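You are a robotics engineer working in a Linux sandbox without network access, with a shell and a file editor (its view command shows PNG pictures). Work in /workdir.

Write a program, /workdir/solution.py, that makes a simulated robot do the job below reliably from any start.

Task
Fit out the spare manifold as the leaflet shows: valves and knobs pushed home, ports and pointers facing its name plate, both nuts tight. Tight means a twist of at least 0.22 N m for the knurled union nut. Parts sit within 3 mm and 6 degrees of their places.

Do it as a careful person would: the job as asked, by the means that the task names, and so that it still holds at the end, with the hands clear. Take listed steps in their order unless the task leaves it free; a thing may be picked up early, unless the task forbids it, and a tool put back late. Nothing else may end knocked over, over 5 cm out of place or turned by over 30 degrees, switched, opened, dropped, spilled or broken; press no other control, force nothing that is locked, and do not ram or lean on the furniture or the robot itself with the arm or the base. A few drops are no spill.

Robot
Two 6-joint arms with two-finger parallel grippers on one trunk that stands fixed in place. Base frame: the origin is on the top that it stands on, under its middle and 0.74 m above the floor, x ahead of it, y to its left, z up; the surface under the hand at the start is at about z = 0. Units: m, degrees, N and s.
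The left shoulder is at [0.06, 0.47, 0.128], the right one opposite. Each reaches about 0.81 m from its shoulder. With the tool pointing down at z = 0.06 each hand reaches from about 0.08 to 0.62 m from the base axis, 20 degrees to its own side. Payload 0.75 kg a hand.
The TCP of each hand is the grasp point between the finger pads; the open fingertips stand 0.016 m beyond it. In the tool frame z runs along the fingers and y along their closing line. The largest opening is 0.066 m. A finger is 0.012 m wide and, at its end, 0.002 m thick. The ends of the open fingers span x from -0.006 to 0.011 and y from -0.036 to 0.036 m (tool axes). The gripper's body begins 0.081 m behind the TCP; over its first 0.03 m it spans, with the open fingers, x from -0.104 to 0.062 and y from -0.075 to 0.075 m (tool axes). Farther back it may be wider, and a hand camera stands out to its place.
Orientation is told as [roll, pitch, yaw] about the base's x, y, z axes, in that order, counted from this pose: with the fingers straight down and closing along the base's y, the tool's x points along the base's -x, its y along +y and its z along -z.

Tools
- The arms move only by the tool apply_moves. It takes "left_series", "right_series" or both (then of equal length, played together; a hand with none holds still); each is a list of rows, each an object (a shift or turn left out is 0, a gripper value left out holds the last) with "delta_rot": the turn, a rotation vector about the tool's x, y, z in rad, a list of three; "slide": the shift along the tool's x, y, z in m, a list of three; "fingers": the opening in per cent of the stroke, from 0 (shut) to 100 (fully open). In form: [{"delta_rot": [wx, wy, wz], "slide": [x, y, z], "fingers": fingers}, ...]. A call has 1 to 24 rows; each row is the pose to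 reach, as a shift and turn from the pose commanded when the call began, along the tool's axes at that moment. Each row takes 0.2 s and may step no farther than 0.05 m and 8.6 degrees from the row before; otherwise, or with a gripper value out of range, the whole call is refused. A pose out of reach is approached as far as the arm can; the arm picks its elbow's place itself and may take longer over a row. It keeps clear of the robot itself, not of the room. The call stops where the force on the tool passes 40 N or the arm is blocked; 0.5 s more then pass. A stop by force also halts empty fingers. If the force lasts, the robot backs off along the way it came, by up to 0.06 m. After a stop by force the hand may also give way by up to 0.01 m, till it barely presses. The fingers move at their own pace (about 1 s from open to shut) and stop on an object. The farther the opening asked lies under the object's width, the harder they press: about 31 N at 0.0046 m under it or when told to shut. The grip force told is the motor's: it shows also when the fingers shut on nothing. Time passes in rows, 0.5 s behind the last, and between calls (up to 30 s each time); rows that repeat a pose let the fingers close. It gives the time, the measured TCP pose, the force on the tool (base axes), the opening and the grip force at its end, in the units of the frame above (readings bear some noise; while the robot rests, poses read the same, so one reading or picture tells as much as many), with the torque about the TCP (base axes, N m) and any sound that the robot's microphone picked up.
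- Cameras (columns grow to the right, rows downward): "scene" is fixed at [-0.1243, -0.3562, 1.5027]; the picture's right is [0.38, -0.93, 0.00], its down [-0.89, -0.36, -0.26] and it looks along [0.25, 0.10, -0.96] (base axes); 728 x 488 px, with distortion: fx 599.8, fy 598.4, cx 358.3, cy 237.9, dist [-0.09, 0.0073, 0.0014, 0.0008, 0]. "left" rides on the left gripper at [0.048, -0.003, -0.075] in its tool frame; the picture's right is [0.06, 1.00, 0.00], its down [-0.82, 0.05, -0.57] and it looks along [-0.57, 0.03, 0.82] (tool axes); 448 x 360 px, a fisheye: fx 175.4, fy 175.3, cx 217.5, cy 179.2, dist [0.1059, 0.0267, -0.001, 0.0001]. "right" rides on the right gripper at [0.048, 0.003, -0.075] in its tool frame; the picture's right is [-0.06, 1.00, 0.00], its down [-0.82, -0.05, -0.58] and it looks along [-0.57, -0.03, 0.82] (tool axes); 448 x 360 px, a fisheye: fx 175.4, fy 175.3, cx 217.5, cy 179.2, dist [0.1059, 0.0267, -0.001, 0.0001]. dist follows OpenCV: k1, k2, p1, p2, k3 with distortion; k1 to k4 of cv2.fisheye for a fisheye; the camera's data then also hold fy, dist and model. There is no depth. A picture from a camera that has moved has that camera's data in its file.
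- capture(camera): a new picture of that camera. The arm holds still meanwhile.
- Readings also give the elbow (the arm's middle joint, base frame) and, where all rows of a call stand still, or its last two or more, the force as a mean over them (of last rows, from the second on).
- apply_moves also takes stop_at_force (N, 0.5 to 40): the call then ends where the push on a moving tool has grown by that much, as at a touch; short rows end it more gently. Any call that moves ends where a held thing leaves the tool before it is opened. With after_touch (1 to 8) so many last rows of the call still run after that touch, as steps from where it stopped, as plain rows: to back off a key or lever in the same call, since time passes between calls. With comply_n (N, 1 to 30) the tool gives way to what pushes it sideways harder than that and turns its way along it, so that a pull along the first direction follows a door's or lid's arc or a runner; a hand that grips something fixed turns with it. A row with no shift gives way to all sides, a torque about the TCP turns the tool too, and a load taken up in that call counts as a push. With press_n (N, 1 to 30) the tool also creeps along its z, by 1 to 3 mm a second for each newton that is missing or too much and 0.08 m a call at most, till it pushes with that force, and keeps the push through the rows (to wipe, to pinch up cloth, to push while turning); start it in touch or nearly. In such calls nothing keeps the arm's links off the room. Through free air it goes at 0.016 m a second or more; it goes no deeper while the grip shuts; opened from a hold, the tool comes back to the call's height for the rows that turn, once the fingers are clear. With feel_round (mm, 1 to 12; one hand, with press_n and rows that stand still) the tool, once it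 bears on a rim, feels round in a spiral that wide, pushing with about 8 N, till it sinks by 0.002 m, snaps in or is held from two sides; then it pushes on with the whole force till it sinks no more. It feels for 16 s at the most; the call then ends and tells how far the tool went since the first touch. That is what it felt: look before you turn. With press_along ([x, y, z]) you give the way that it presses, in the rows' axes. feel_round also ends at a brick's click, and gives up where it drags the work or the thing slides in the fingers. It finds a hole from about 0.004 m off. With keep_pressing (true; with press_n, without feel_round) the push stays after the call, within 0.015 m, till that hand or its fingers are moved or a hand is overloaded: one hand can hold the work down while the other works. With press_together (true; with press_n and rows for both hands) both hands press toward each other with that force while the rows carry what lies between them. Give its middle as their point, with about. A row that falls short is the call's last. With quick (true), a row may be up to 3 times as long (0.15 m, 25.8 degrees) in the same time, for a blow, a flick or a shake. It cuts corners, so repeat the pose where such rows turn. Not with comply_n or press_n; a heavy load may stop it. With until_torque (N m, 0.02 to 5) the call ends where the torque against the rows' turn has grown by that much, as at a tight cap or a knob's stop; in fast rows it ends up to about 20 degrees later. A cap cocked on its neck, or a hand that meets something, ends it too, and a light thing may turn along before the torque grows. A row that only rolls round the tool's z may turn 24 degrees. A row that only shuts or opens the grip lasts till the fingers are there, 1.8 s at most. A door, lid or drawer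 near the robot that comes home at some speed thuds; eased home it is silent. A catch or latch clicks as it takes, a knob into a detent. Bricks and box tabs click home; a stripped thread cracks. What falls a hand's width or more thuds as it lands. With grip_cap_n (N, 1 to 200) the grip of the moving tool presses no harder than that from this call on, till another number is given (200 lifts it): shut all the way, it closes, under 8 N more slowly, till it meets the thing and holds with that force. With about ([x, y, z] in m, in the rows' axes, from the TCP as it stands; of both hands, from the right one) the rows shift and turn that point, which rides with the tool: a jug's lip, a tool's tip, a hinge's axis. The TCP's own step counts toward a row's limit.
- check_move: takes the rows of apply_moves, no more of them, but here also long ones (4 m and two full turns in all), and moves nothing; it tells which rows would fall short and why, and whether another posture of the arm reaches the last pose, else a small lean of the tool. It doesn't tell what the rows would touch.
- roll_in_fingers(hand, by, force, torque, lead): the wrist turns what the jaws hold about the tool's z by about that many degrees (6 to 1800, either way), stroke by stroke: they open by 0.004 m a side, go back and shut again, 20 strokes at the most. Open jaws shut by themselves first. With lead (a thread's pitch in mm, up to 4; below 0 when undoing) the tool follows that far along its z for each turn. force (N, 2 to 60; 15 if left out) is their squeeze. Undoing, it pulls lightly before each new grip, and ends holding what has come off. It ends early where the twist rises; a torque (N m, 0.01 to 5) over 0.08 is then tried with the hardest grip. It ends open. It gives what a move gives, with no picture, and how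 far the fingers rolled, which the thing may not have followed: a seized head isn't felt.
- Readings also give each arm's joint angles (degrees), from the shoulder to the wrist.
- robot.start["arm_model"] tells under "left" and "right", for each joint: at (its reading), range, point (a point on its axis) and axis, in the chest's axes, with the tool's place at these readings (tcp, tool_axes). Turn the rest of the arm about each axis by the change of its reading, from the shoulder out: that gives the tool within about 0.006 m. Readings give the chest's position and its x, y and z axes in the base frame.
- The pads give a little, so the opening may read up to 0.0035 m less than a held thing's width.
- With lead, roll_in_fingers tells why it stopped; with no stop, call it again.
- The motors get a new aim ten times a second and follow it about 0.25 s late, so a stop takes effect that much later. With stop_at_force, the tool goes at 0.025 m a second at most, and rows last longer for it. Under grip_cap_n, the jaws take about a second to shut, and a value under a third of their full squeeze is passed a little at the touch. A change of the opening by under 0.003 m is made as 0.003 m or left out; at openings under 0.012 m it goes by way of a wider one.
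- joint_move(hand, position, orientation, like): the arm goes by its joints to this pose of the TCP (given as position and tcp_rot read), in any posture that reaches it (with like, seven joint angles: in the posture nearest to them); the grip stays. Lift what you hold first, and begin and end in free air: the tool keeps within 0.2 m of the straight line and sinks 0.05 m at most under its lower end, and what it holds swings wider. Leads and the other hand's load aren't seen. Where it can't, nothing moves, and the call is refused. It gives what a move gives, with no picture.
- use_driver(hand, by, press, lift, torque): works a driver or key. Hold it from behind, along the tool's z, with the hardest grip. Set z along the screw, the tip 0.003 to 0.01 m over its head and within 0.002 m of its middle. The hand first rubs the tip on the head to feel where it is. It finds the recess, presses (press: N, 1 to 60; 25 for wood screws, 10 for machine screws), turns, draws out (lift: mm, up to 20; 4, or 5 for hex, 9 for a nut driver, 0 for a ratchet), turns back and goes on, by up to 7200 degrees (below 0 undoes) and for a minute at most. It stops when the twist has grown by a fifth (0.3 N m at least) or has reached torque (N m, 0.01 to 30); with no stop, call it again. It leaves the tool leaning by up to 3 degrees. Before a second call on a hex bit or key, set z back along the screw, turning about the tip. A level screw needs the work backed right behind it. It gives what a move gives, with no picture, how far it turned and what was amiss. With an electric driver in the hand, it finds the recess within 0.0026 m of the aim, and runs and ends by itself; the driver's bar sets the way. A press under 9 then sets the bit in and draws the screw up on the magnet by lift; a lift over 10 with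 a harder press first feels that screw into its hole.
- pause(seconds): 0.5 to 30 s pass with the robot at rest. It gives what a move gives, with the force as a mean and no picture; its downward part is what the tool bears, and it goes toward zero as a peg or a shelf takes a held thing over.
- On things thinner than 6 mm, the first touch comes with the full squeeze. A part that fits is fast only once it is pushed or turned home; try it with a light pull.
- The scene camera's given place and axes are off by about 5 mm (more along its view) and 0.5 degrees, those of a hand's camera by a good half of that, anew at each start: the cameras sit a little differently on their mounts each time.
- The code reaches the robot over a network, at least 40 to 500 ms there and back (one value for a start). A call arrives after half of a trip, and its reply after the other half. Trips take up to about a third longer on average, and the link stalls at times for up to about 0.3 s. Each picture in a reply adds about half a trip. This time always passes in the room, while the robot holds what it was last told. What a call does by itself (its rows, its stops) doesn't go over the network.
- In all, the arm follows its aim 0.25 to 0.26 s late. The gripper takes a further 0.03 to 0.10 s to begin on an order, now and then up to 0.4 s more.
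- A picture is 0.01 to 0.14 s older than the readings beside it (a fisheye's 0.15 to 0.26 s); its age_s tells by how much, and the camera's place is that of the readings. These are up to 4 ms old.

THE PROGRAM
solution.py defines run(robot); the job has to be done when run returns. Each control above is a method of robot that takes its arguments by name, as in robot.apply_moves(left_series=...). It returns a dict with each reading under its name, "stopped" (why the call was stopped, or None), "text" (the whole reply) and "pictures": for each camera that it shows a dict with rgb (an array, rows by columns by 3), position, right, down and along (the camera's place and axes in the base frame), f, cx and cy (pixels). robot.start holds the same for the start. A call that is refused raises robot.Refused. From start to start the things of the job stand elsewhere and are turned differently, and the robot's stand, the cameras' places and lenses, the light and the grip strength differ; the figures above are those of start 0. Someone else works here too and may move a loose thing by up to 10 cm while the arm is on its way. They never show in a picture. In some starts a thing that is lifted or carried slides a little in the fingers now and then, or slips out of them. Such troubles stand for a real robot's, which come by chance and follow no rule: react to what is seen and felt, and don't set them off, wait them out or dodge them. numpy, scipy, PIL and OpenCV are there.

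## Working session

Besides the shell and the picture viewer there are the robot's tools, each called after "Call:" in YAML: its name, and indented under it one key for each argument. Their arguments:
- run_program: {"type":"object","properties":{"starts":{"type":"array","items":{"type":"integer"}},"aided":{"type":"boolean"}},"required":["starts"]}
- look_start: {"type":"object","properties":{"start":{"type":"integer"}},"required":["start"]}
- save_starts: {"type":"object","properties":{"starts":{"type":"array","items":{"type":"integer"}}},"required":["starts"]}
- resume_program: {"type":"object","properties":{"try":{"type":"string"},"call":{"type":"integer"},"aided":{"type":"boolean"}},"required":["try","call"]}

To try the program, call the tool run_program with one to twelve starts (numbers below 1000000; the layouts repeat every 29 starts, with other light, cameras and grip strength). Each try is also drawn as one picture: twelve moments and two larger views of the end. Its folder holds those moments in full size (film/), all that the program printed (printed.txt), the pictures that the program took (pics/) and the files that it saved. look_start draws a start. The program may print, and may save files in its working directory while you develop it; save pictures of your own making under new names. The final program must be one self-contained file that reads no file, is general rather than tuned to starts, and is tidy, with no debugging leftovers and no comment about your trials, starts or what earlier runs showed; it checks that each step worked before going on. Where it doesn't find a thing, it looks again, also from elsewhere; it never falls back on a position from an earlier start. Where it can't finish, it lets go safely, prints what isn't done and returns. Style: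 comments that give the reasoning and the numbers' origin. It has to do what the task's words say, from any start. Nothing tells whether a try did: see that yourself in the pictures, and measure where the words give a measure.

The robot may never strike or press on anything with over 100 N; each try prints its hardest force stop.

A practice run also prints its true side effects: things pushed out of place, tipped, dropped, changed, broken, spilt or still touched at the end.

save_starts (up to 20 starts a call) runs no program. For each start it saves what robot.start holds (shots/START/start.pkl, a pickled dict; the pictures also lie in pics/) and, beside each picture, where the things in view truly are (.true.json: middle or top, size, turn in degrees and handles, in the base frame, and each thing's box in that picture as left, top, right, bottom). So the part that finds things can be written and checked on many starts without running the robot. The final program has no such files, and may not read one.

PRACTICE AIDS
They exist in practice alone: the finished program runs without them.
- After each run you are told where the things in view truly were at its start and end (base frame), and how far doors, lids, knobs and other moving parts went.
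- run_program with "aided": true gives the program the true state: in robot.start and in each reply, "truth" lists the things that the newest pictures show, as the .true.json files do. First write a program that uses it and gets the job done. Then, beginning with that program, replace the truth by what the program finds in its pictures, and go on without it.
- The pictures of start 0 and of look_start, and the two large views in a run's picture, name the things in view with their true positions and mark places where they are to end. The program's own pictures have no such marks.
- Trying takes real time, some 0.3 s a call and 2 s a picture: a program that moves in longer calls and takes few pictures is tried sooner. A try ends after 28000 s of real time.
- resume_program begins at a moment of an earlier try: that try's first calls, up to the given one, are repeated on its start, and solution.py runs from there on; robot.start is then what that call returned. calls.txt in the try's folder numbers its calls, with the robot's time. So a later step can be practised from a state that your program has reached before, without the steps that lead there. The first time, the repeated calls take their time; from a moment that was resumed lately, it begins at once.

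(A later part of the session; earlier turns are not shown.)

View /tmp/m0.png

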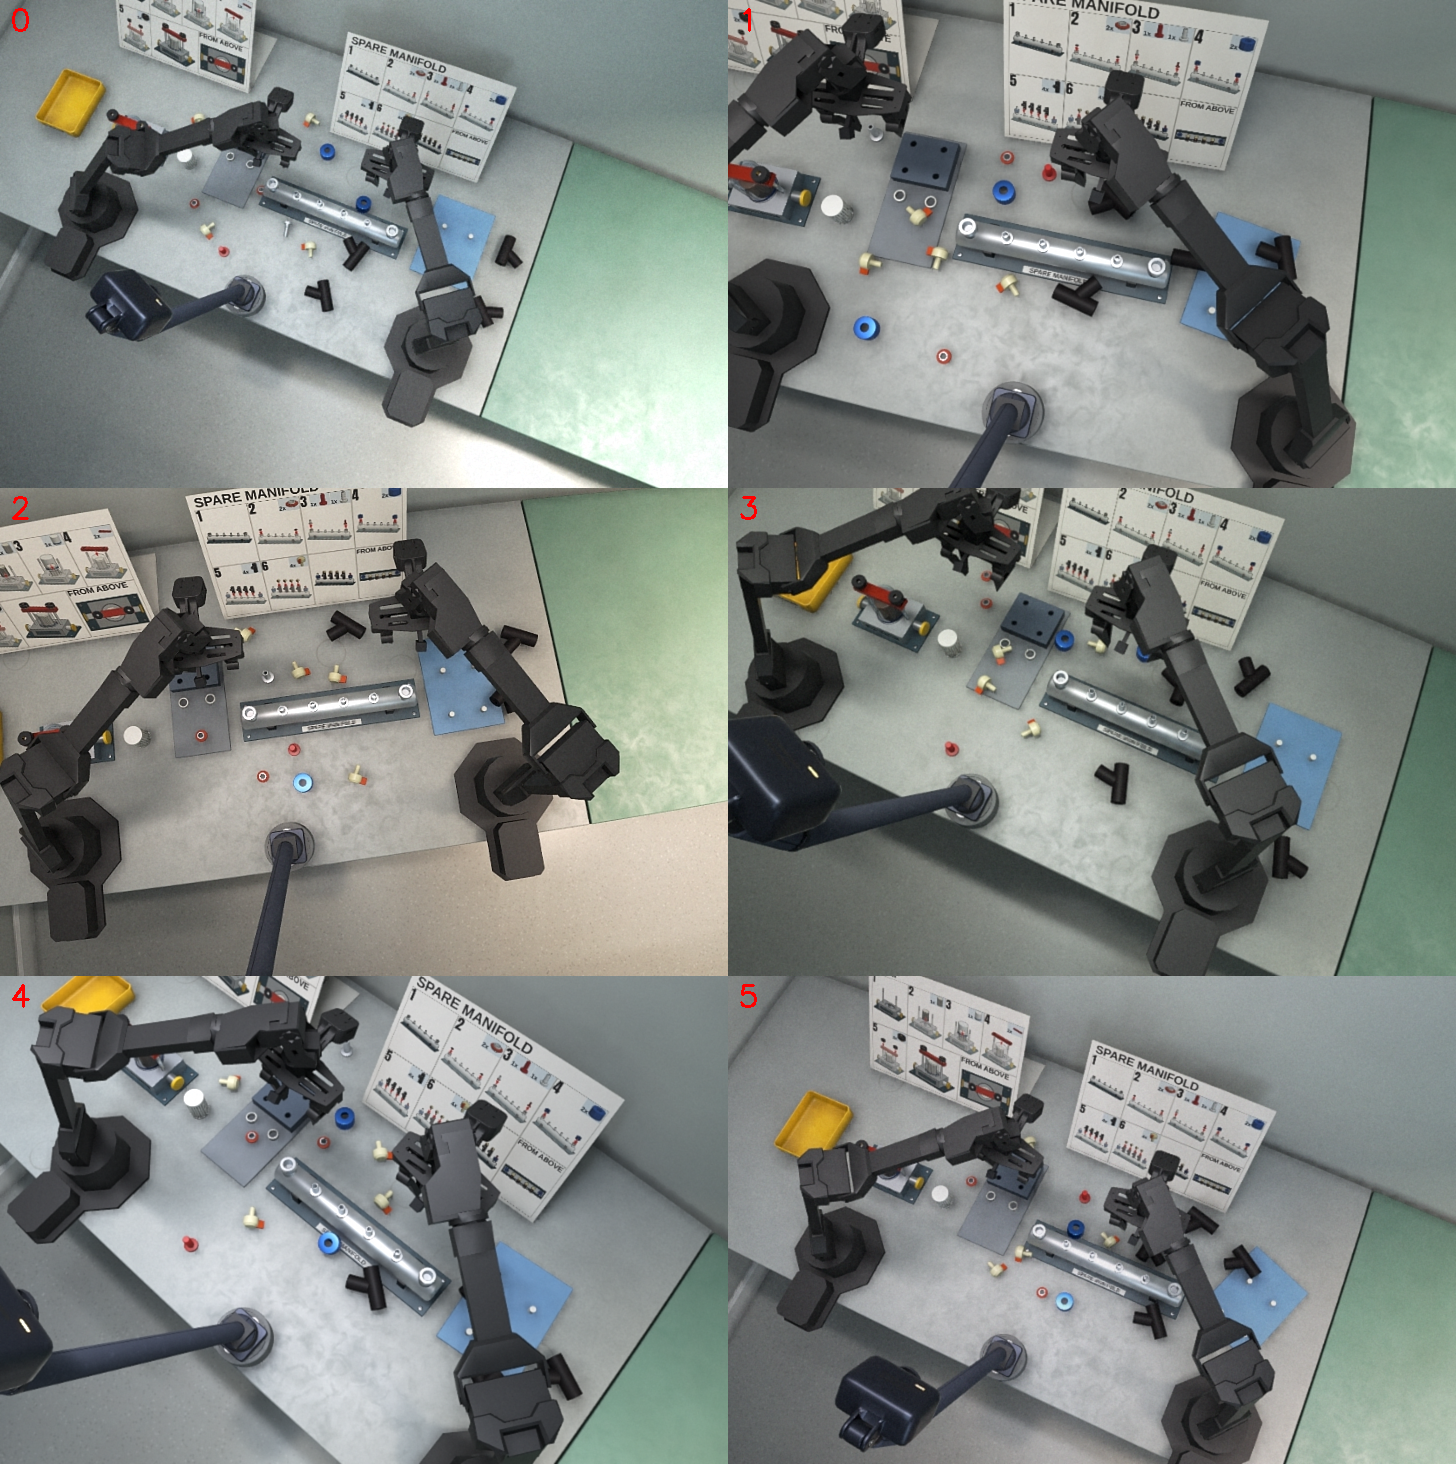

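View /tmp/m1.png

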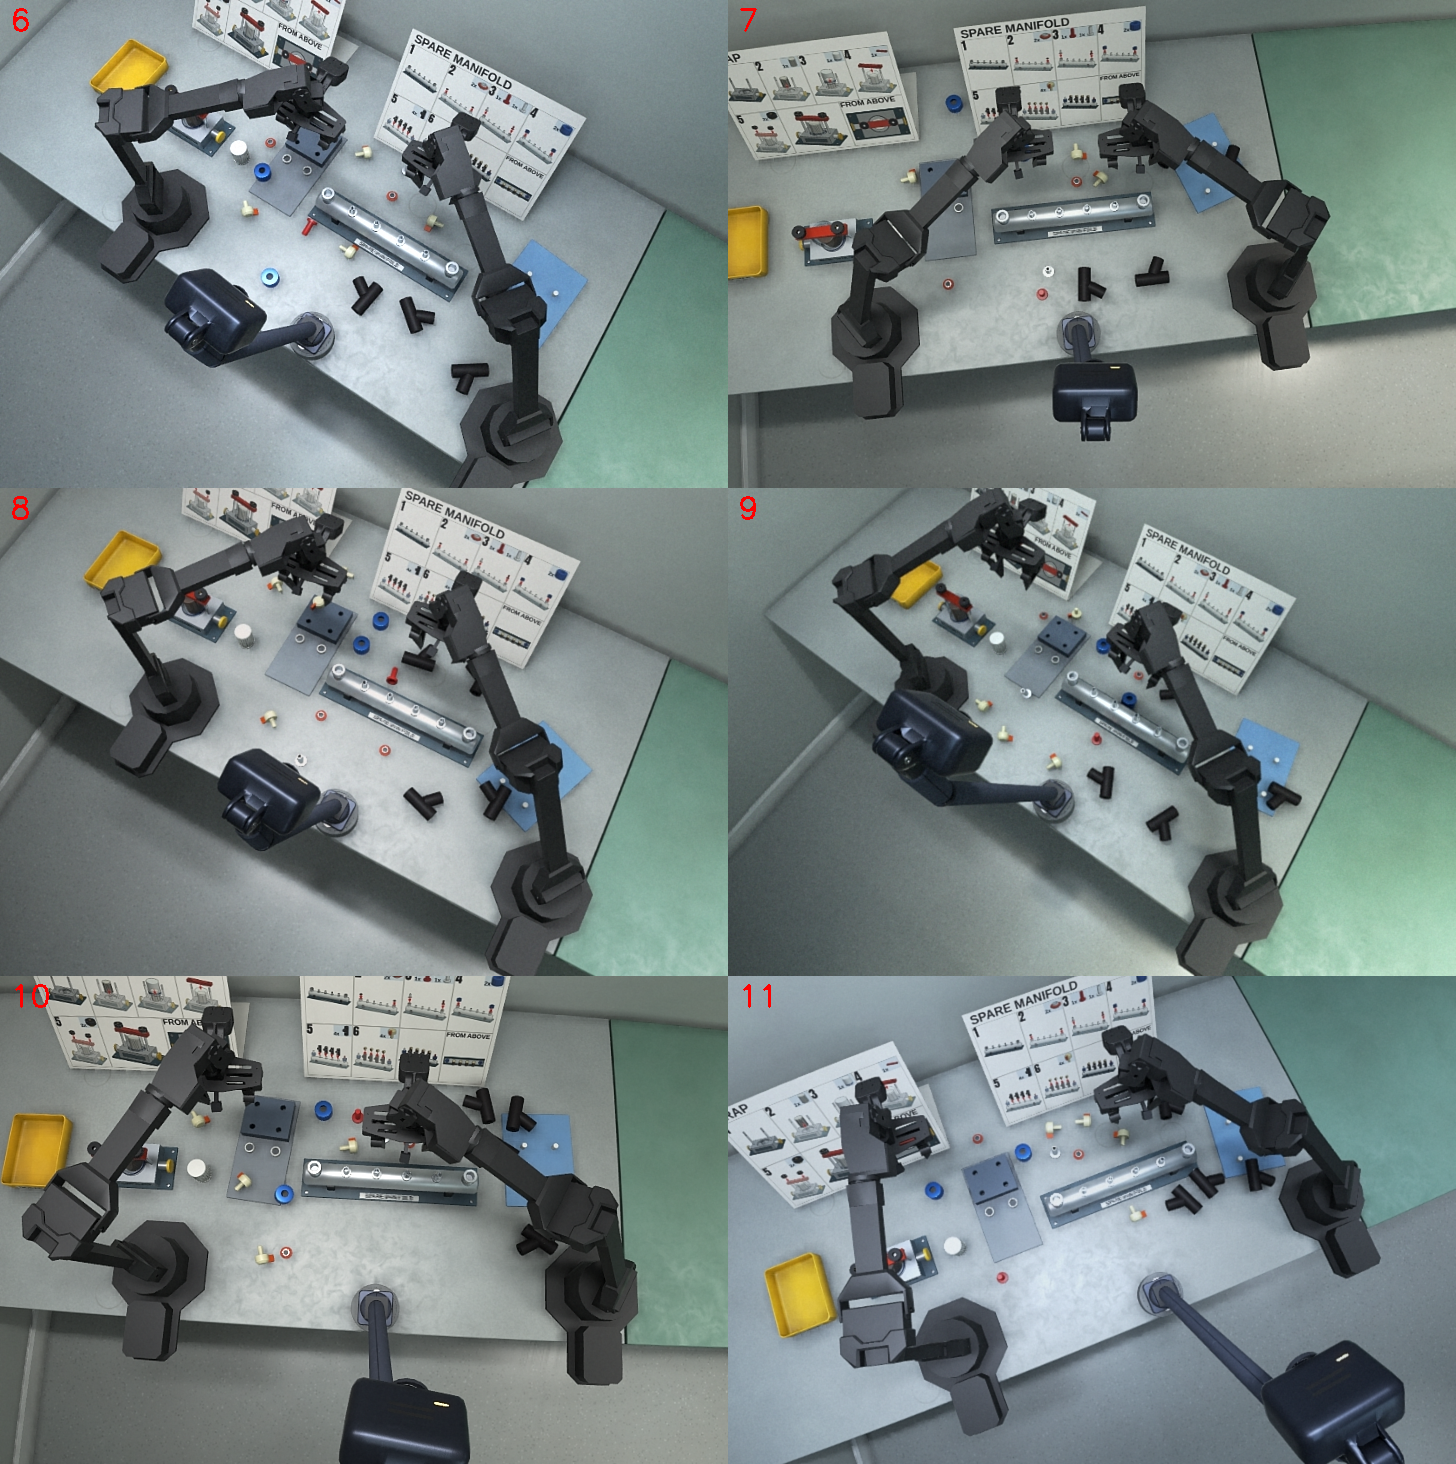

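View /tmp/m2.png

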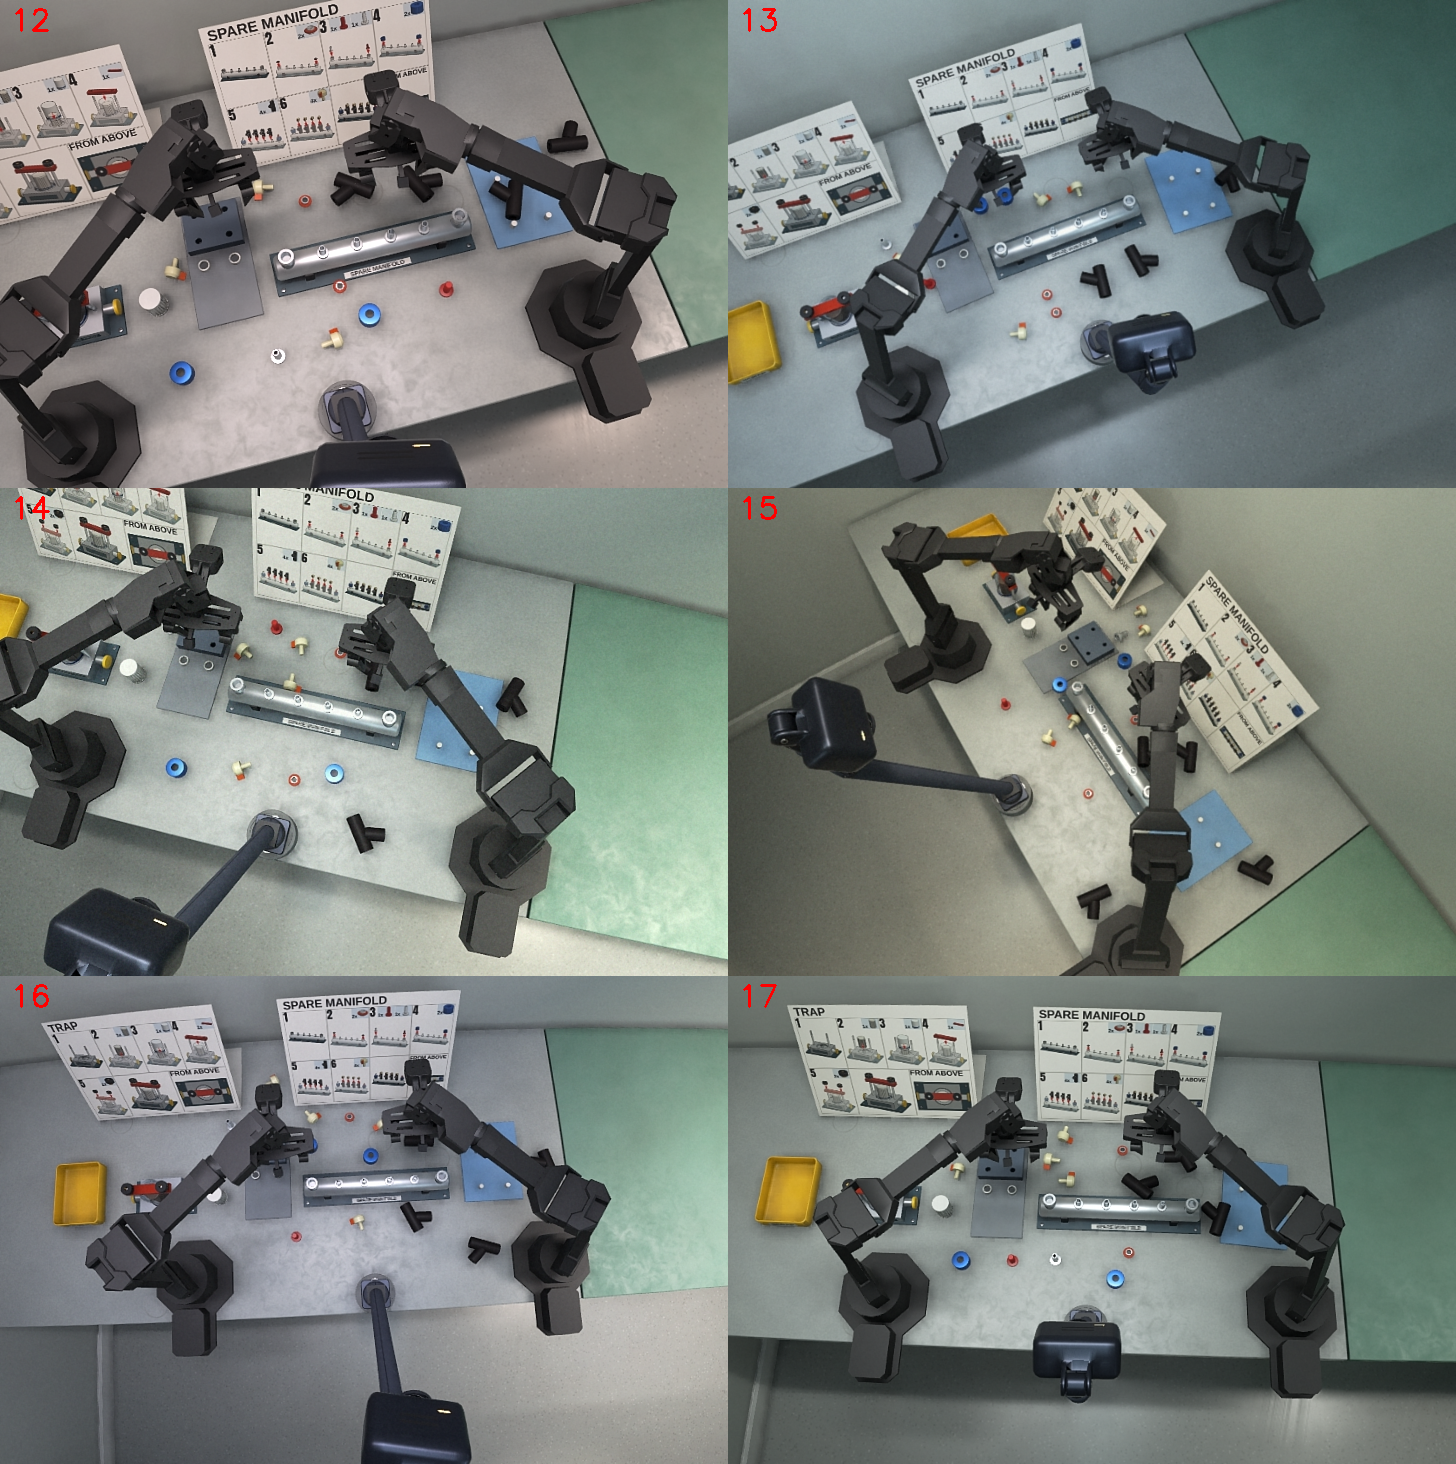

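```bash
cd /workdir; python3 - <<'E'
import json,collections,numpy as np
A=collections.defaultdict(list)
for i in range(0,40):
    T={}
    for c in ['scene','left','right']:
        for t in json.load(open(f'/workdir/shots/{i}/pics/000_{c}.true.json'))['things']:
            T[(t['name'],tuple(t['centre']))]=t
    for k,t in T.items(): A[t['name']].append((i,t))
for n,L in A.items():
    c=np.array([t['centre'] for i,t in L])
    print(n,len(L),L[0][1]['size'],c.min(0),c.max(0))
    if len(L)>25 and 'board' not in n: print('   odd',[(i,t['tilt'],t['centre'][2]) for i,t in L if t['tilt'] not in(0,90)])
for n in ['blanking plug','hose nipple']:
    print(n,[(i,t['centre'][:2]) for i,t in A[n] if t['tilt']>45])
for n in ['fittings board','valve board','leaflet']:
    print(n,[(i,t['centre'],t['yaw']) for i,t in A[n]])
for i in (0,29,1,30):
    print(i,[(t['centre'],t['yaw']) for j,t in A['manifold y valve'] if j==i])
E
```

```text
centring ring 80 [0.026, 0.026, 0.012] [ 0.024 -0.2    0.006] [0.557 0.373 0.012]
   odd [(0, 8, 0.007), (12, 8, 0.007), (22, 7, 0.007), (29, 8, 0.007)]
hose nipple 40 [0.027, 0.027, 0.04] [ 0.049 -0.26   0.01 ] [0.609 0.408 0.023]
   odd [(0, 101, 0.01), (9, 16, 0.023), (15, 102, 0.01), (18, 19, 0.023), (29, 101, 0.01), (38, 16, 0.023)]
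blanking plug 40 [0.027, 0.027, 0.04] [ 0.06  -0.316  0.01 ] [0.552 0.382 0.026]
   odd [(6, 102, 0.01), (8, 101, 0.01), (13, 15, 0.023), (35, 102, 0.01), (37, 101, 0.01)]
manifold y valve 160 [0.03, 0.068, 0.078] [ 0.04  -0.752  0.015] [0.568 0.004 0.045]
   odd [(0, 85, 0.018), (2, 83, 0.016), (4, 85, 0.018), (4, 84, 0.016), (5, 85, 0.016), (8, 82, 0.019), (9, 81, 0.019), (10, 97, 0.019), (11, 97, 0.019), (11, 95, 0.017), (13, 85, 0.016), (14, 86, 0.016), (14, 85, 0.016), (15, 85, 0.016), (17, 85, 0.016), (17, 83, 0.016), (18, 95, 0.018), (20, 84, 0.018), (20, 95, 0.017), (21, 85, 0.016), (24, 98, 0.019), (25, 97, 0.018), (25, 97, 0.019), (26, 95, 0.017), (28, 96, 0.018), (29, 85, 0.018), (31, 83, 0.016), (33, 85, 0.018), (33, 84, 0.016), (34, 85, 0.016), (37, 82, 0.019), (38, 81, 0.019), (39, 97, 0.019)]
cream stem knob 160 [0.029, 0.04, 0.039] [ 0.075 -0.23   0.012] [0.598 0.423 0.028]
   odd [(5, 91, 0.016), (9, 180, 0.02), (23, 142, 0.02), (28, 180, 0.02), (28, 77, 0.015), (34, 91, 0.016), (38, 180, 0.02)]
knurled union nut 80 [0.04, 0.04, 0.025] [ 0.06  -0.183  0.013] [0.608 0.42  0.019]
   odd [(0, 11, 0.016), (3, 9, 0.016), (4, 15, 0.017), (5, 12, 0.016), (9, 12, 0.016), (10, 16, 0.018), (15, 15, 0.017), (24, 9, 0.016), (26, 14, 0.017), (29, 11, 0.016), (32, 9, 0.016), (33, 15, 0.017), (34, 12, 0.016), (38, 12, 0.016), (39, 16, 0.018)]
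fittings board 34 [0.124, 0.25, 0.029] [0.321 0.07  0.015] [0.346 0.282 0.015]
valve board 7 [0.16, 0.22, 0.022] [ 0.293 -0.435  0.011] [ 0.386 -0.326  0.011]
new cartridge 19 [0.04, 0.04, 0.055] [0.275 0.2   0.028] [0.275 0.4   0.028]
black thumb nut 9 [0.03, 0.03, 0.018] [0.285 0.294 0.124] [0.285 0.506 0.124]
leaflet 8 [0.42, 0.193, 0.265] [ 0.598 -0.134  0.133] [0.619 0.011 0.133]
red clamp bar 3 [0.116, 0.024, 0.012] [0.285 0.25  0.109] [0.285 0.55  0.109]
blanking plug [(6, [0.209, 0.154]), (8, [0.359, 0.039]), (35, [0.209, 0.154]), (37, [0.359, 0.039])]
hose nipple [(0, [0.201, -0.023]), (15, [0.496, 0.25]), (29, [0.201, -0.023])]
fittings board [(0, [0.335, 0.17, 0.015], -90.0), (1, [0.335, 0.27, 0.015], -90.0), (2, [0.346, 0.167, 0.015], -90.0), (4, [0.335, 0.27, 0.015], -90.0), (5, [0.335, 0.17, 0.015], -90.0), (6, [0.335, 0.27, 0.015], -90.0), (7, [0.339, 0.282, 0.015], -90.0), (8, [0.344, 0.253, 0.015], -90.0), (10, [0.343, 0.268, 0.015], -96.0), (12, [0.335, 0.17, 0.015], -90.0), (13, [0.331, 0.263, 0.015], -87.0), (14, [0.335, 0.27, 0.015], -90.0), (15, [0.335, 0.27, 0.015], -90.0), (16, [0.335, 0.27, 0.015], -90.0), (17, [0.335, 0.22, 0.015], -90.0), (18, [0.335, 0.27, 0.015], -90.0), (19, [0.321, 0.173, 0.015], -89.0), (22, [0.335, 0.17, 0.015], -90.0), (23, [0.333, 0.226, 0.015], -90.0), (24, [0.335, 0.27, 0.015], -90.0), (26, [0.335, 0.27, 0.015], -90.0), (27, [0.335, 0.27, 0.015], -90.0), (28, [0.335, 0.27, 0.015], -90.0), (29, [0.335, 0.17, 0.015], -90.0), (30, [0.335, 0.27, 0.015], -90.0), (31, [0.346, 0.167, 0.015], -90.0), (32, [0.335, 0.07, 0.015], -90.0), (33, [0.335, 0.27, 0.015], -90.0), (34, [0.335, 0.17, 0.015], -90.0), (35, [0.335, 0.27, 0.015], -90.0), (36, [0.339, 0.282, 0.015], -90.0), (37, [0.344, 0.253, 0.015], -90.0), (38, [0.335, 0.27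, 0.015], -90.0), (39, [0.343, 0.268, 0.015], -96.0)]
valve board [(0, [0.335, -0.435, 0.011], -90.0), (2, [0.304, -0.416, 0.011], -88.0), (4, [0.341, -0.326, 0.011], -85.0), (13, [0.293, -0.355, 0.011], -94.0), (14, [0.335, -0.335, 0.011], -90.0), (31, [0.304, -0.416, 0.011], -88.0), (36, [0.386, -0.363, 0.011], -72.0)]
leaflet [(6, [0.598, -0.052, 0.133], -89.0), (7, [0.611, -0.015, 0.133], -89.0), (15, [0.609, -0.038, 0.133], -93.0), (18, [0.603, -0.134, 0.133], -90.0), (23, [0.619, -0.07, 0.133], -90.0), (27, [0.619, -0.02, 0.133], -90.0), (28, [0.613, 0.011, 0.133], -89.0), (37, [0.619, -0.02, 0.133], -90.0)]
0 [([0.069, -0.17, 0.015], 123.0), ([0.204, -0.577, 0.015], -45.0), ([0.207, -0.201, 0.018], 165.0), ([0.362, -0.586, 0.015], -92.0)]
29 [([0.069, -0.17, 0.015], 123.0), ([0.204, -0.577, 0.015], -45.0), ([0.207, -0.201, 0.018], 165.0), ([0.362, -0.586, 0.015], -92.0)]
1 [([0.389, -0.082, 0.015], 146.0), ([0.354, -0.39, 0.021], 106.0), ([0.226, -0.063, 0.018], 167.0), ([0.339, -0.248, 0.021], 0.0)]
30 [([0.389, -0.082, 0.015], 146.0), ([0.354, -0.39, 0.021], 106.0), ([0.226, -0.063, 0.018], 167.0), ([0.339, -0.248, 0.021], 0.0)]
```

```bash
mkdir -p /workdir/dev && cd /workdir && cat > dev/base.py <<'E'
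import numpy as np, cv2, time, pickle
from scipy.spatial.transform import Rotation as Rot
R0=np.diag([-1.,1,-1])
def rpy2R(a): return Rot.from_euler('xyz',a,degrees=True).as_matrix()@R0
def R2rpy(R): return Rot.from_matrix(R@R0).as_euler('xyz',degrees=True)
def rv(R): return Rot.from_matrix(R).as_rotvec()
def Rv(v): return Rot.from_rotvec(v).as_matrix()
class Bot:
    def __init__(s,robot):
        s.r=robot; s.last=robot.start; s.log=[]
    def pose(s,h): return np.array(s.last[h+'_position']),rpy2R(s.last[h+'_tcp_rot'])
    def call(s,name,**kw):
        t0=time.time()
        r=getattr(s.r,name)(**kw)
        if 'left_position' in r: s.last=r
        s.log.append((name,kw,r,time.time()-t0))
        return r
    def go(s,h,p,R,fingers=None,step=0.03,ang=7.,**kw):
        p0,Rm=s.pose(h)
        d=Rm.T@(np.array(p)-p0); w=rv(Rm.T@R)
        n=int(max(1,np.ceil(np.linalg.norm(d)/step),np.ceil(np.degrees(np.linalg.norm(w))/ang)))
        if n>24:
            f=23/n
            s.go(h,p0+(np.array(p)-p0)*f,Rm@Rv(w*f),fingers,step,ang,**kw)
            return s.go(h,p,R,fingers,step,ang,**kw)
        rows=[dict(slide=list(d*(i+1)/n),delta_rot=list(w*(i+1)/n)) for i in range(n)]
        if fingers is not None:
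            for r in rows: r['fingers']=fingers
        return s.call('apply_moves',**{h+'_series':rows},**kw)
    def save(s,name='log.pkl'):
        pickle.dump([('start',{},s.r.start,0)]+s.log,open(name,'wb'))
E
cat dev/base.py > solution.py; cat >> solution.py <<'E'
def run(robot):
    b=Bot(robot)
    print(robot.start.keys()); print(dir(robot))
    print(robot.start.get('truth'))
    r=b.go('left',[0.25,0.3,0.25],rpy2R([0,0,0]))
    print(r['text']); print(r.keys(), r['pictures'].keys())
    r=b.call('capture',camera='right'); print(r['text'],r.keys())
    # leaflet, close
    for y in (-0.3,-0.2,-0.1,0.0):
        for z in (0.2,0.12):
            r=b.go('right',[0.47,y,z],rpy2R([0,-20,0]))
            print(r['stopped'],r['right_position'],r['right_tcp_rot'],r['t'],r['pictures'].keys())
            b.call('capture',camera='right')
    r=b.call('check_move',right_series=[dict(slide=[0,0,-0.9])]); print(r)
    for n,k,r,t in b.log: print(n,round(t,2))
    b.save()
E
```

```text
(no output)
```

Call:
run_program:
  starts: [0]
  aided: true

```text
start 0: the program ran to its end; ended at 15 s after 19 calls; force stops 0; side effects: none; picture: runs/003_start0/film.png
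truly, at the start (base frame, m): centring ring middle [0.174, 0.233, 0.006], turned -80.0 degrees; hose nipple middle [0.201, -0.023, 0.01], turned -122.0 degrees; centring ring middle [0.275, 0.083, 0.007], turned 16.0 degrees; blanking plug middle [0.085, 0.103, 0.02], turned -26.0 degrees; manifold y valve middle [0.069, -0.17, 0.015], turned 123.0 degrees; cream stem knob middle [0.124, 0.162, 0.012], turned -118.0 degrees; manifold y valve middle [0.204, -0.577, 0.015], turned -45.0 degrees; cream stem knob middle [0.389, 0.33, 0.012], turned 123.0 degrees; manifold y valve middle [0.207, -0.201, 0.018], turned 165.0 degrees; cream stem knob middle [0.507, 0.038, 0.012], turned 167.0 degrees; manifold y valve middle [0.362, -0.586, 0.015], turned -92.0 degrees; cream stem knob middle [0.172, -0.099, 0.012], turned 115.0 degrees; knurled union nut middle [0.338, -0.183, 0.016], turned 8.0 degrees; knurled union nut middle [0.44, -0.037, 0.013], turned 34.0 degrees; fittings board middle [0.335, 0.17, 0.015], turned -90.0 degrees; valve board middle [0.335, -0.435, 0.011], turned -90.0 degrees
truly, at the end (base frame, m): centring ring middle [0.174, 0.233, 0.006], turned -80.0 degrees; hose nipple middle [0.201, -0.023, 0.01], turned -122.0 degrees; centring ring middle [0.275, 0.083, 0.007], turned 16.0 degrees; blanking plug middle [0.085, 0.103, 0.02], turned -26.0 degrees; manifold y valve middle [0.069, -0.17, 0.015], turned 123.0 degrees; cream stem knob middle [0.124, 0.162, 0.012], turned -118.0 degrees; manifold y valve middle [0.204, -0.577, 0.015], turned -45.0 degrees; cream stem knob middle [0.389, 0.33, 0.012], turned 123.0 degrees; manifold y valve middle [0.207, -0.201, 0.018], turned 165.0 degrees; cream stem knob middle [0.507, 0.038, 0.012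], turned 167.0 degrees; manifold y valve middle [0.362, -0.586, 0.015], turned -92.0 degrees; cream stem knob middle [0.172, -0.099, 0.012], turned 115.0 degrees; knurled union nut middle [0.338, -0.183, 0.016], turned 8.0 degrees; knurled union nut middle [0.44, -0.037, 0.013], turned 34.0 degrees; black thumb nut middle [0.285, 0.406, 0.124], turned -90.0 degrees; red clamp bar middle [0.285, 0.45, 0.109], turned -90.0 degrees
 'hose nipple', 'centre': [0.201, -0.023, 0.01], 'size': [0.027, 0.027, 0.04], 'yaw': -122.0, 'tilt': 101, 'foot_top_z': [-0.009, 0.03]}, {'name': 'centring ring', 'centre': [0.275, 0.083, 0.007], 'size': [0.026, 0.026, 0.012], 'yaw': 16.0, 'tilt': 8, 'foot_top_z': [-0.001, 0.015]}, {'name': 'blanking plug', 'centre': [0.085, 0.103, 0.02], 'size': [0.027, 0.027, 0.04], 'yaw': -26.0, 'tilt': 0, 'foot_top_z': [0.0, 0.04]}, {'name': 'manifold y valve', 'centre': [0.069, -0.17, 0.015], 'size': [0.03, 0.068, 0.078], 'yaw': 123.0, 'tilt': 90, 'foot_top_z': [-0.001, 0.03]}, {'name': 'cream stem knob', 'centre': [0.124, 0.162, 0.012], 'size': [0.029, 0.04, 0.039], 'yaw': -118.0, 'tilt': 90, 'foot_top_z': [-0.01, 0.034]}, {'name': 'manifold y valve', 'centre': [0.204, -0.577, 0.015], 'size': [0.03, 0.068, 0.078], 'yaw': -45.0, 'tilt': 90, 'foot_top_z': [-0.001, 0.03]}, {'name': 'cream stem knob', 'centre': [0.389, 0.33, 0.012], 'size': [0.029, 0.04, 0.039], 'yaw': 123.0, 'tilt': 90, 'foot_top_z': [-0.01, 0.034]}, {'name': 'manifold y valve', 'centre': [0.207, -0.201, 0.018], 'size': [0.03, 0.068, 0.078], 'yaw': 165.0, 'tilt': 85, 'foot_top_z': [0.0, 0.036]}, {'name': 'cream stem knob', 'centre': [0.507, 0.038, 0.012], 'size': [0.029, 0.04, 0.039], 'yaw': 167.0, 'tilt': 90, 'foot_top_z': [-0.01, 0.034]}, {'name': 'manifold y valve', 'centre': [0.362, -0.586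, 0.015], 'size': [0.03, 0.068, 0.078], 'yaw': -92.0, 'tilt': 90, 'foot_top_z': [-0.001, 0.03]}, {'name': 'cream stem knob', 'centre': [0.172, -0.099, 0.012], 'size': [0.029, 0.04, 0.039], 'yaw': 115.0, 'tilt': 90, 'foot_top_z': [-0.01, 0.034]}, {'name': 'knurled union nut', 'centre': [0.338, -0.183, 0.016], 'size': [0.04, 0.04, 0.025], 'yaw': 8.0, 'tilt': 11, 'foot_top_z': [0.0, 0.033]}, {'name': 'knurled union nut', 'centre': [0.44, -0.037, 0.013], 'size': [0.04, 0.04, 0.025], 'yaw': 34.0, 'tilt': 0, 'foot_top_z': [0.0, 0.025]}, {'name': 'black thumb nut', 'centre': [0.285, 0.406, 0.124], 'size': [0.03, 0.03, 0.018], 'yaw': -90.0, 'tilt': 0, 'foot_top_z': [0.115, 0.133]}, {'name': 'red clamp bar', 'centre': [0.285, 0.45, 0.109], 'size': [0.116, 0.024, 0.012], 'yaw': -90.0, 'tilt': 0, 'foot_top_z': [0.103, 0.115]}], 'pictures': {}}
apply_moves 1.75
capture 0.62
apply_moves 1.07
capture 0.55
apply_moves 0.71
capture 1.15
apply_moves 1.06
capture 0.54
apply_moves 0.66
capture 0.49
apply_moves 0.97
capture 0.56
apply_moves 0.63
capture 0.72
apply_moves 0.82
capture 0.51
apply_moves 0.65
capture 0.47
check_move 0.23
```

```bash
cd /workdir; ls; 
```

```text
dev
pics
runs
shots
solution.py
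start0
```

```bash
cd /workdir/runs/003_start0; ls . pics film; cut -c1-600 printed.txt | head -70; cat calls.txt | head
```

```text
.:
calls.txt
film
film.png
log.pkl
pics
printed.txt
solution.py

film:
00_0s.png
01_0s.png
02_6s.png
03_6s.png
04_6s.png
05_6s.png
06_12s.png
07_12s.png
08_12s.png
09_12s.png
10_15s.png
11_15s.png

pics:
000_left.json
000_left.png
000_right.json
000_right.png
000_scene.json
000_scene.png
002_right.json
002_right.png
004_right.json
004_right.png
007_right.json
007_right.png
009_right.json
009_right.png
011_right.json
011_right.png
013_right.json
013_right.png
016_right.json
016_right.png
018_right.json
018_right.png
020_right.json
020_right.png
dict_keys(['stopped', 'text', 't', 'left_position', 'left_tcp_rot', 'left_contact_force', 'left_ft_torque', 'left_width', 'left_finger_force', 'left_joint angles', 'left_elbow', 'right_position', 'right_tcp_rot', 'right_contact_force', 'right_ft_torque', 'right_width', 'right_finger_force', 'right_joint angles', 'right_elbow', 'chest position', 'chest axes', 'truth', 'pictures', 'arm_model'])
['Refused', '__class__', '__delattr__', '__dict__', '__dir__', '__doc__', '__eq__', '__firstlineno__', '__format__', '__ge__', '__getattr__', '__getattribute__', '__getstate__', '__gt__', '__hash__', '__init__', '__init_subclass__', '__le__', '__lt__', '__module__', '__ne__', '__new__', '__reduce__', '__reduce_ex__', '__repr__', '__setattr__', '__sizeof__', '__static_attributes__', '__str__', '__subclasshook__', '__weakref__', '_answer', '_n', 'start']
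[{'name': 'centring ring', 'centre': [0.174, 0.233, 0.006], 'size': [0.026, 0.026, 0.012], 'yaw': -80.0, 'tilt': 0, 'foot_top_z': [0.0, 0.012]}, {'name': 'hose nipple', 'centre': [0.201, -0.023, 0.01], 'size': [0.027, 0.027, 0.04], 'yaw': -122.0, 'tilt': 101, 'foot_top_z': [-0.009, 0.03]}, {'name': 'centring ring', 'centre': [0.275, 0.083, 0.007], 'size': [0.026, 0.026, 0.012], 'yaw': 16.0, 'tilt': 8, 'foot_top_z': [-0.001, 0.015]}, {'name': 'blanking plug', 'centre': [0.085, 0.103, 0.02], 'size': [0.027, 0.027, 0.04], 'yaw': -26.0, 'tilt': 0, 'foot_top_z': [0.0, 0.04]}, {'name': 'manifold y v
t: 2.6
left_position: [0.2522, 0.2965, 0.2484]
left_tcp_rot: [-0.3, 0.1, 0.1]
left_contact_force: [6.5, -6.4, 4.0]
left_ft_torque: [-0.1, -0.25, 0.07]
left_width: 0.0659
left_finger_force: 0.1
left_joint angles: [41.8, -19.0, 0.0, 105.7, 0.3, 93.2, 41.9]
left_elbow: [0.029, 0.497, 0.4309]
right_position: [0.3321, -0.2546, 0.2518]
right_tcp_rot: [-0.4, 0.3, 0.0]
right_contact_force: [0.0, 0.3, -0.4]
right_ft_torque: [-0.06, -0.01, -0.05]
right_width: 0.0659
right_finger_force: 0.1
right_joint angles: [38.4, -1.9, 0.0, 87.8, -0.1, 94.6, 38.4]
right_elbow: [0.099, -0.4388, 0.43]
left joints allow a turn about the tool's z of: [210.0, -130.0]
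chest position: [-0.0, -0.0, 0.1281]
chest axes: [[1.0, 0.0, 0.0], [0.0, 1.0, 0.0], [0.0, 0.0, 1.0]]
dict_keys(['stopped', 'text', 't', 'left_position', 'left_tcp_rot', 'left_contact_force', 'left_ft_torque', 'left_width', 'left_finger_force', 'left_joint angles', 'left_elbow', 'right_position', 'right_tcp_rot', 'right_contact_force', 'right_ft_torque', 'right_width', 'right_finger_force', 'right_joint angles', 'right_elbow', "left joints allow a turn about the tool's z of", 'chest position', 'chest axes', 'truth', 'pictures']) dict_keys([])
taken dict_keys(['stopped', 'text', 'taken', 'truth', 'pictures'])
None [0.4681, -0.2987, 0.2052] [0.7, -20.0, -0.2] 4.5 dict_keys([])
None [0.4719, -0.3008, 0.1215] [0.0, -20.3, 0.3] 5.8 dict_keys([])
None [0.4702, -0.204, 0.1933] [-0.6, -19.7, 0.0] 7.5 dict_keys([])
None [0.4721, -0.1969, 0.1265] [0.3, -20.3, -0.4] 8.8 dict_keys([])
None [0.4686, -0.1016, 0.1926] [-0.4, -19.7, 0.5] 10.5 dict_keys([])
None [0.4715, -0.0984, 0.1266] [0.4, -20.1, -0.6] 11.8 dict_keys([])
None [0.4685, -0.0268, 0.1707] [-0.3, -19.9, 0.1] 13.4 dict_keys([])
None [0.4679, -0.0048, 0.1199] [-0.7, -19.6, 0.3] 14.5 dict_keys([])
{'stopped': None, 'text': 'right hand would fall short: row 1 (row 1: the arm is stretched; short by 0.898 m and 0.0 degrees; no clear posture reaches the last pose from here)', 'right hand would fall short': 'row 1 (row 1: the arm is stretched; short by 0.898 m and 0.0 degrees; no clear posture reaches the last pose from here)', 'truth': [{'name': 'centring ring', 'centre': [0.174, 0.233, 0.006], 'size': [0.026, 0.026, 0.012], 'yaw': -80.0, 'tilt': 0, 'foot_top_z': [0.0, 0.012]}, {'name': 'hose nipple', 'centre': [0.201, -0.023, 0.01], 'size': [0.027, 0.027, 0.04], 'yaw': -122.0, 'tilt': 101,
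apply_moves 1.75
capture 0.62
apply_moves 1.07
capture 0.55
apply_moves 0.71
capture 1.15
apply_moves 1.06
capture 0.54
apply_moves 0.66
capture 0.49
apply_moves 0.97
capture 0.56
apply_moves 0.63
capture 0.72
apply_moves 0.82
capture 0.51
apply_moves 0.65
capture 0.47
check_move 0.23
1 2.6 s apply_moves
2 2.6 s capture
3 4.5 s apply_moves
4 4.6 s capture
5 5.8 s apply_moves
6 5.9 s capture
7 7.5 s apply_moves
8 7.6 s capture
9 8.8 s apply_moves
10 8.9 s capture
```

View /workdir/runs/003_start0/film.png

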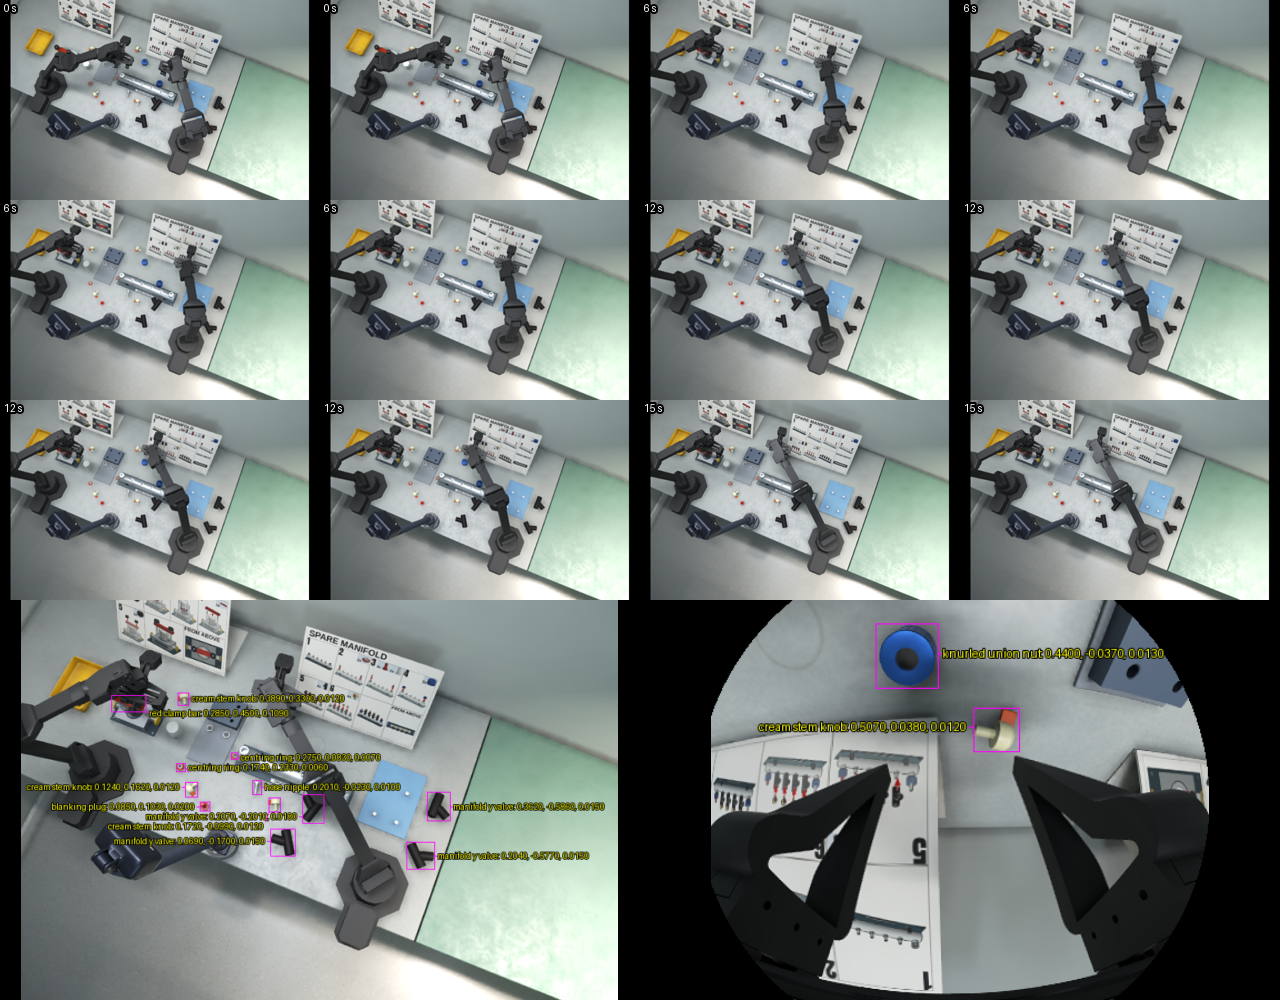

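```bash
cd /workdir/runs/003_start0/pics; python3 -c "
import cv2,numpy as np
ims=[cv2.resize(cv2.imread(f'{n:03d}_right.png')[::-1,::-1][0:260,94:354],None,fx=2.8,fy=2.8,interpolation=cv2.INTER_CUBIC) for n in (7,11,16,13)]
cv2.imwrite('/tmp/a.png',np.vstack([np.hstack(ims[:2]),np.hstack(ims[2:])]))"
```

```text
(no output)
```

View /tmp/a.png

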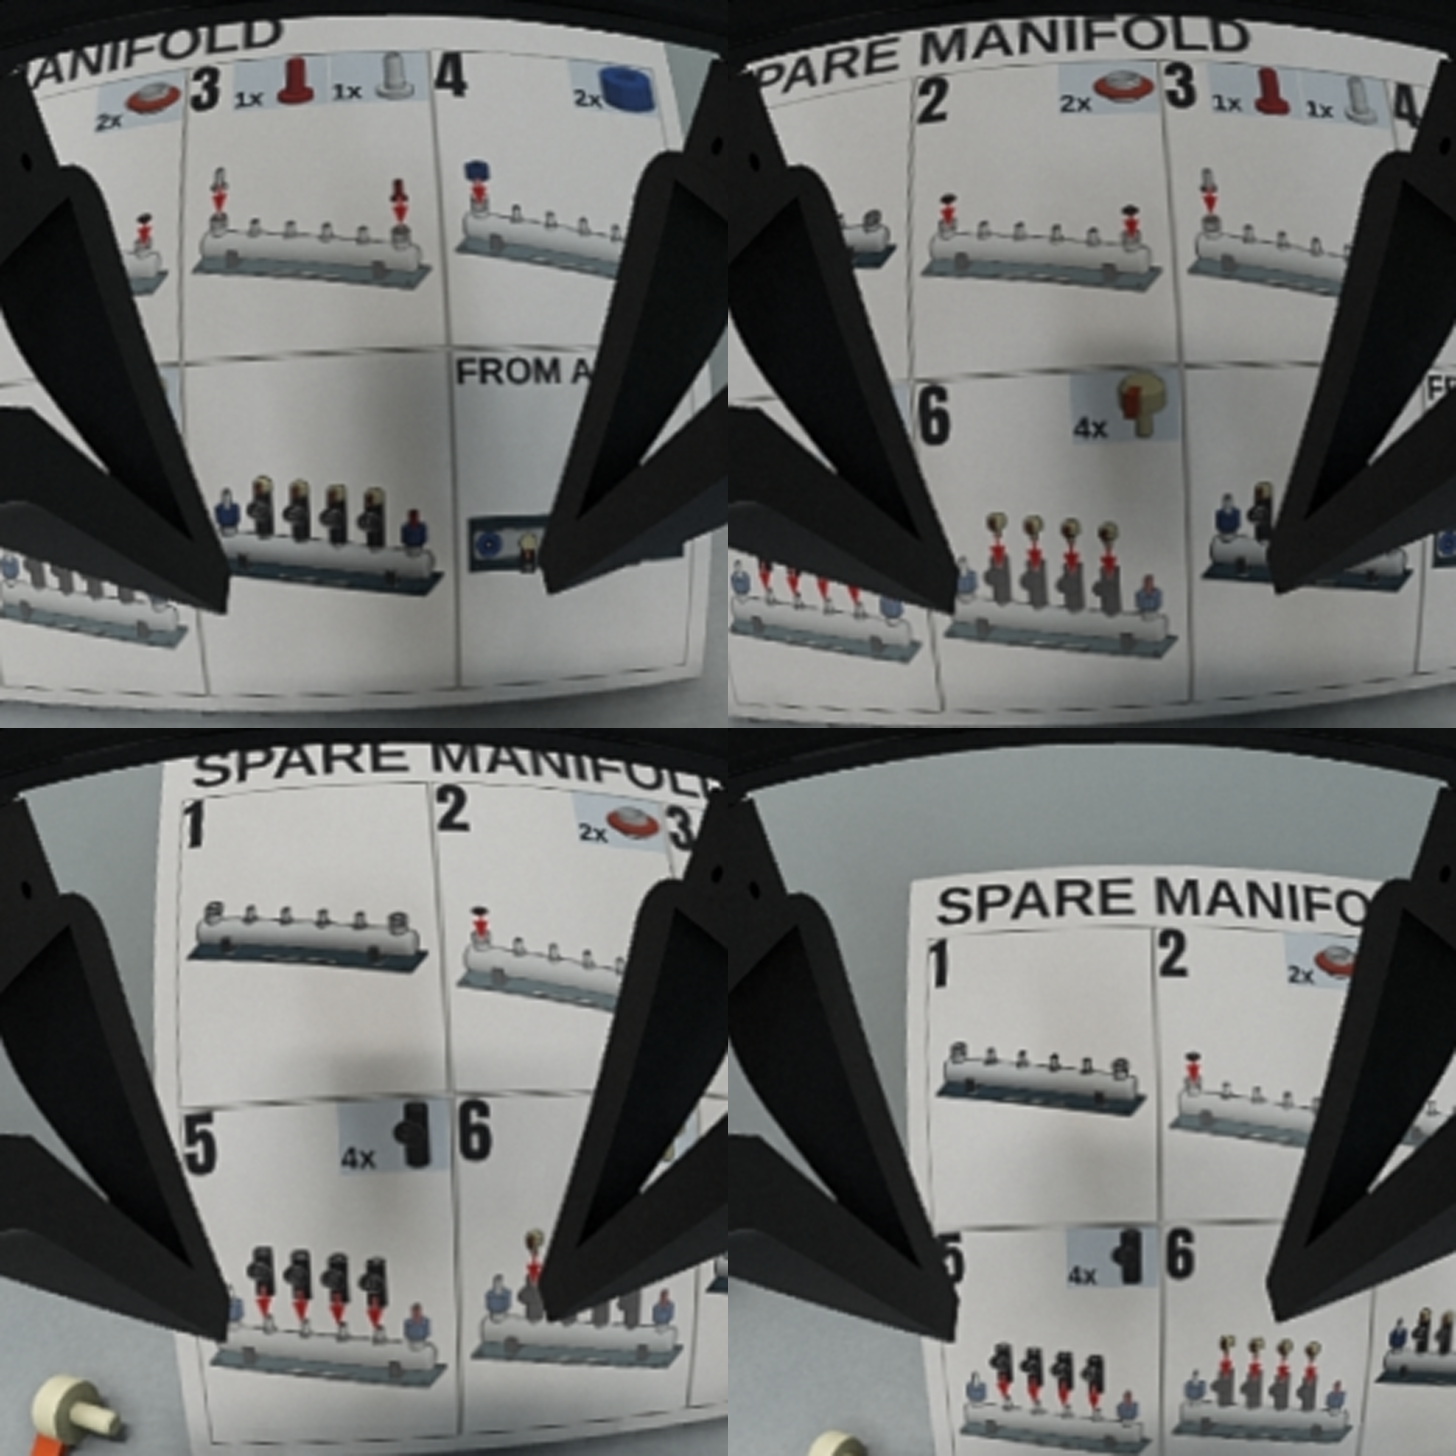

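```bash
cd /workdir; cat dev/base.py > solution.py; cat >> solution.py <<'E'
def run(robot):
    b=Bot(robot)
    def snap(h,tag):
        r=b.call('capture',camera=h); print(tag,r['taken'],b.last[h+'_position'],b.last[h+'_tcp_rot'])
    def go(h,p,a,**k):
        r=b.go(h,p,rpy2R(a),**k); r=b.go(h,p,rpy2R(a),**k)
        if r['stopped']: print(r['stopped'])
    go('left',[0.25,0.3,0.25],[0,0,0])
    for (x,y,z) in [(0.52,-0.05,0.085),(0.52,-0.15,0.085),(0.52,-0.25,0.085),(0.52,-0.35,0.085),(0.58,-0.25,0.18),(0.58,-0.15,0.18)]:
        go('right',[x-0.02,y,z+0.02],[0,-25,0]);go('right',[x,y,z],[0,-25,0]); snap('right','leaf')
    go('right',[0.45,-0.3,0.22],[0,0,0])
    # valve at .362,-.586
    for yaw in (0,-60,60,120):
        for pitch in (0,30):
            R=rpy2R([0,0,yaw])@Rv([0,np.radians(pitch),0])
            p=np.array([0.362,-0.586,0.015])-R@[0,0,0.045]
            b.go('right',p+[0,0,0.03],R);b.go('right',p,R); snap('right',f'valve {yaw} {pitch}')
    go('right',[0.3,-0.4,0.2],[0,0,0])
    # manifold
    for y in (-0.27,-0.21,-0.12,-0.03):
        for pitch in (20,0,-30):
            go('right',[0.285,y,0.11],[0,pitch,0]); snap('right',f'man {y} {pitch}')
    go('right',[0.3,-0.4,0.2],[0,0,0])
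    for nm,c in [('knob',[0.124,0.162,0.012]),('plug',[0.085,0.103,0.03]),('ring',[0.174,0.233,0.006]),('nip',[0.201,-0.023,0.01]),('nut',[0.44,-0.037,0.013]),('knob',[0.172,-0.099,0.012])]:
        for yaw,pitch in ((-90,0),(-90,-30),(-30,0),(-150,0),(-90,25)):
            if c[1]<0: yaw+=40 if yaw<-100 else 0
            R=rpy2R([0,0,yaw])@Rv([0,np.radians(pitch),0])
            p=np.array(c)-R@[0,0,0.04]+[0,0,0.005]
            if c[1]<0: p[2]+=0.015
            b.go('left',p+[0,0,0.1 if (yaw,pitch)==(-90,0) else 0.02],R);r=b.go('left',p,R); snap('left',f'{nm} {yaw} {pitch} {r["stopped"]}')
        b.go('left',p+[0,0,0.12],R)
    b.save()
    print('\n'*3+'.'*10)
E
```

```text
(no output)
```

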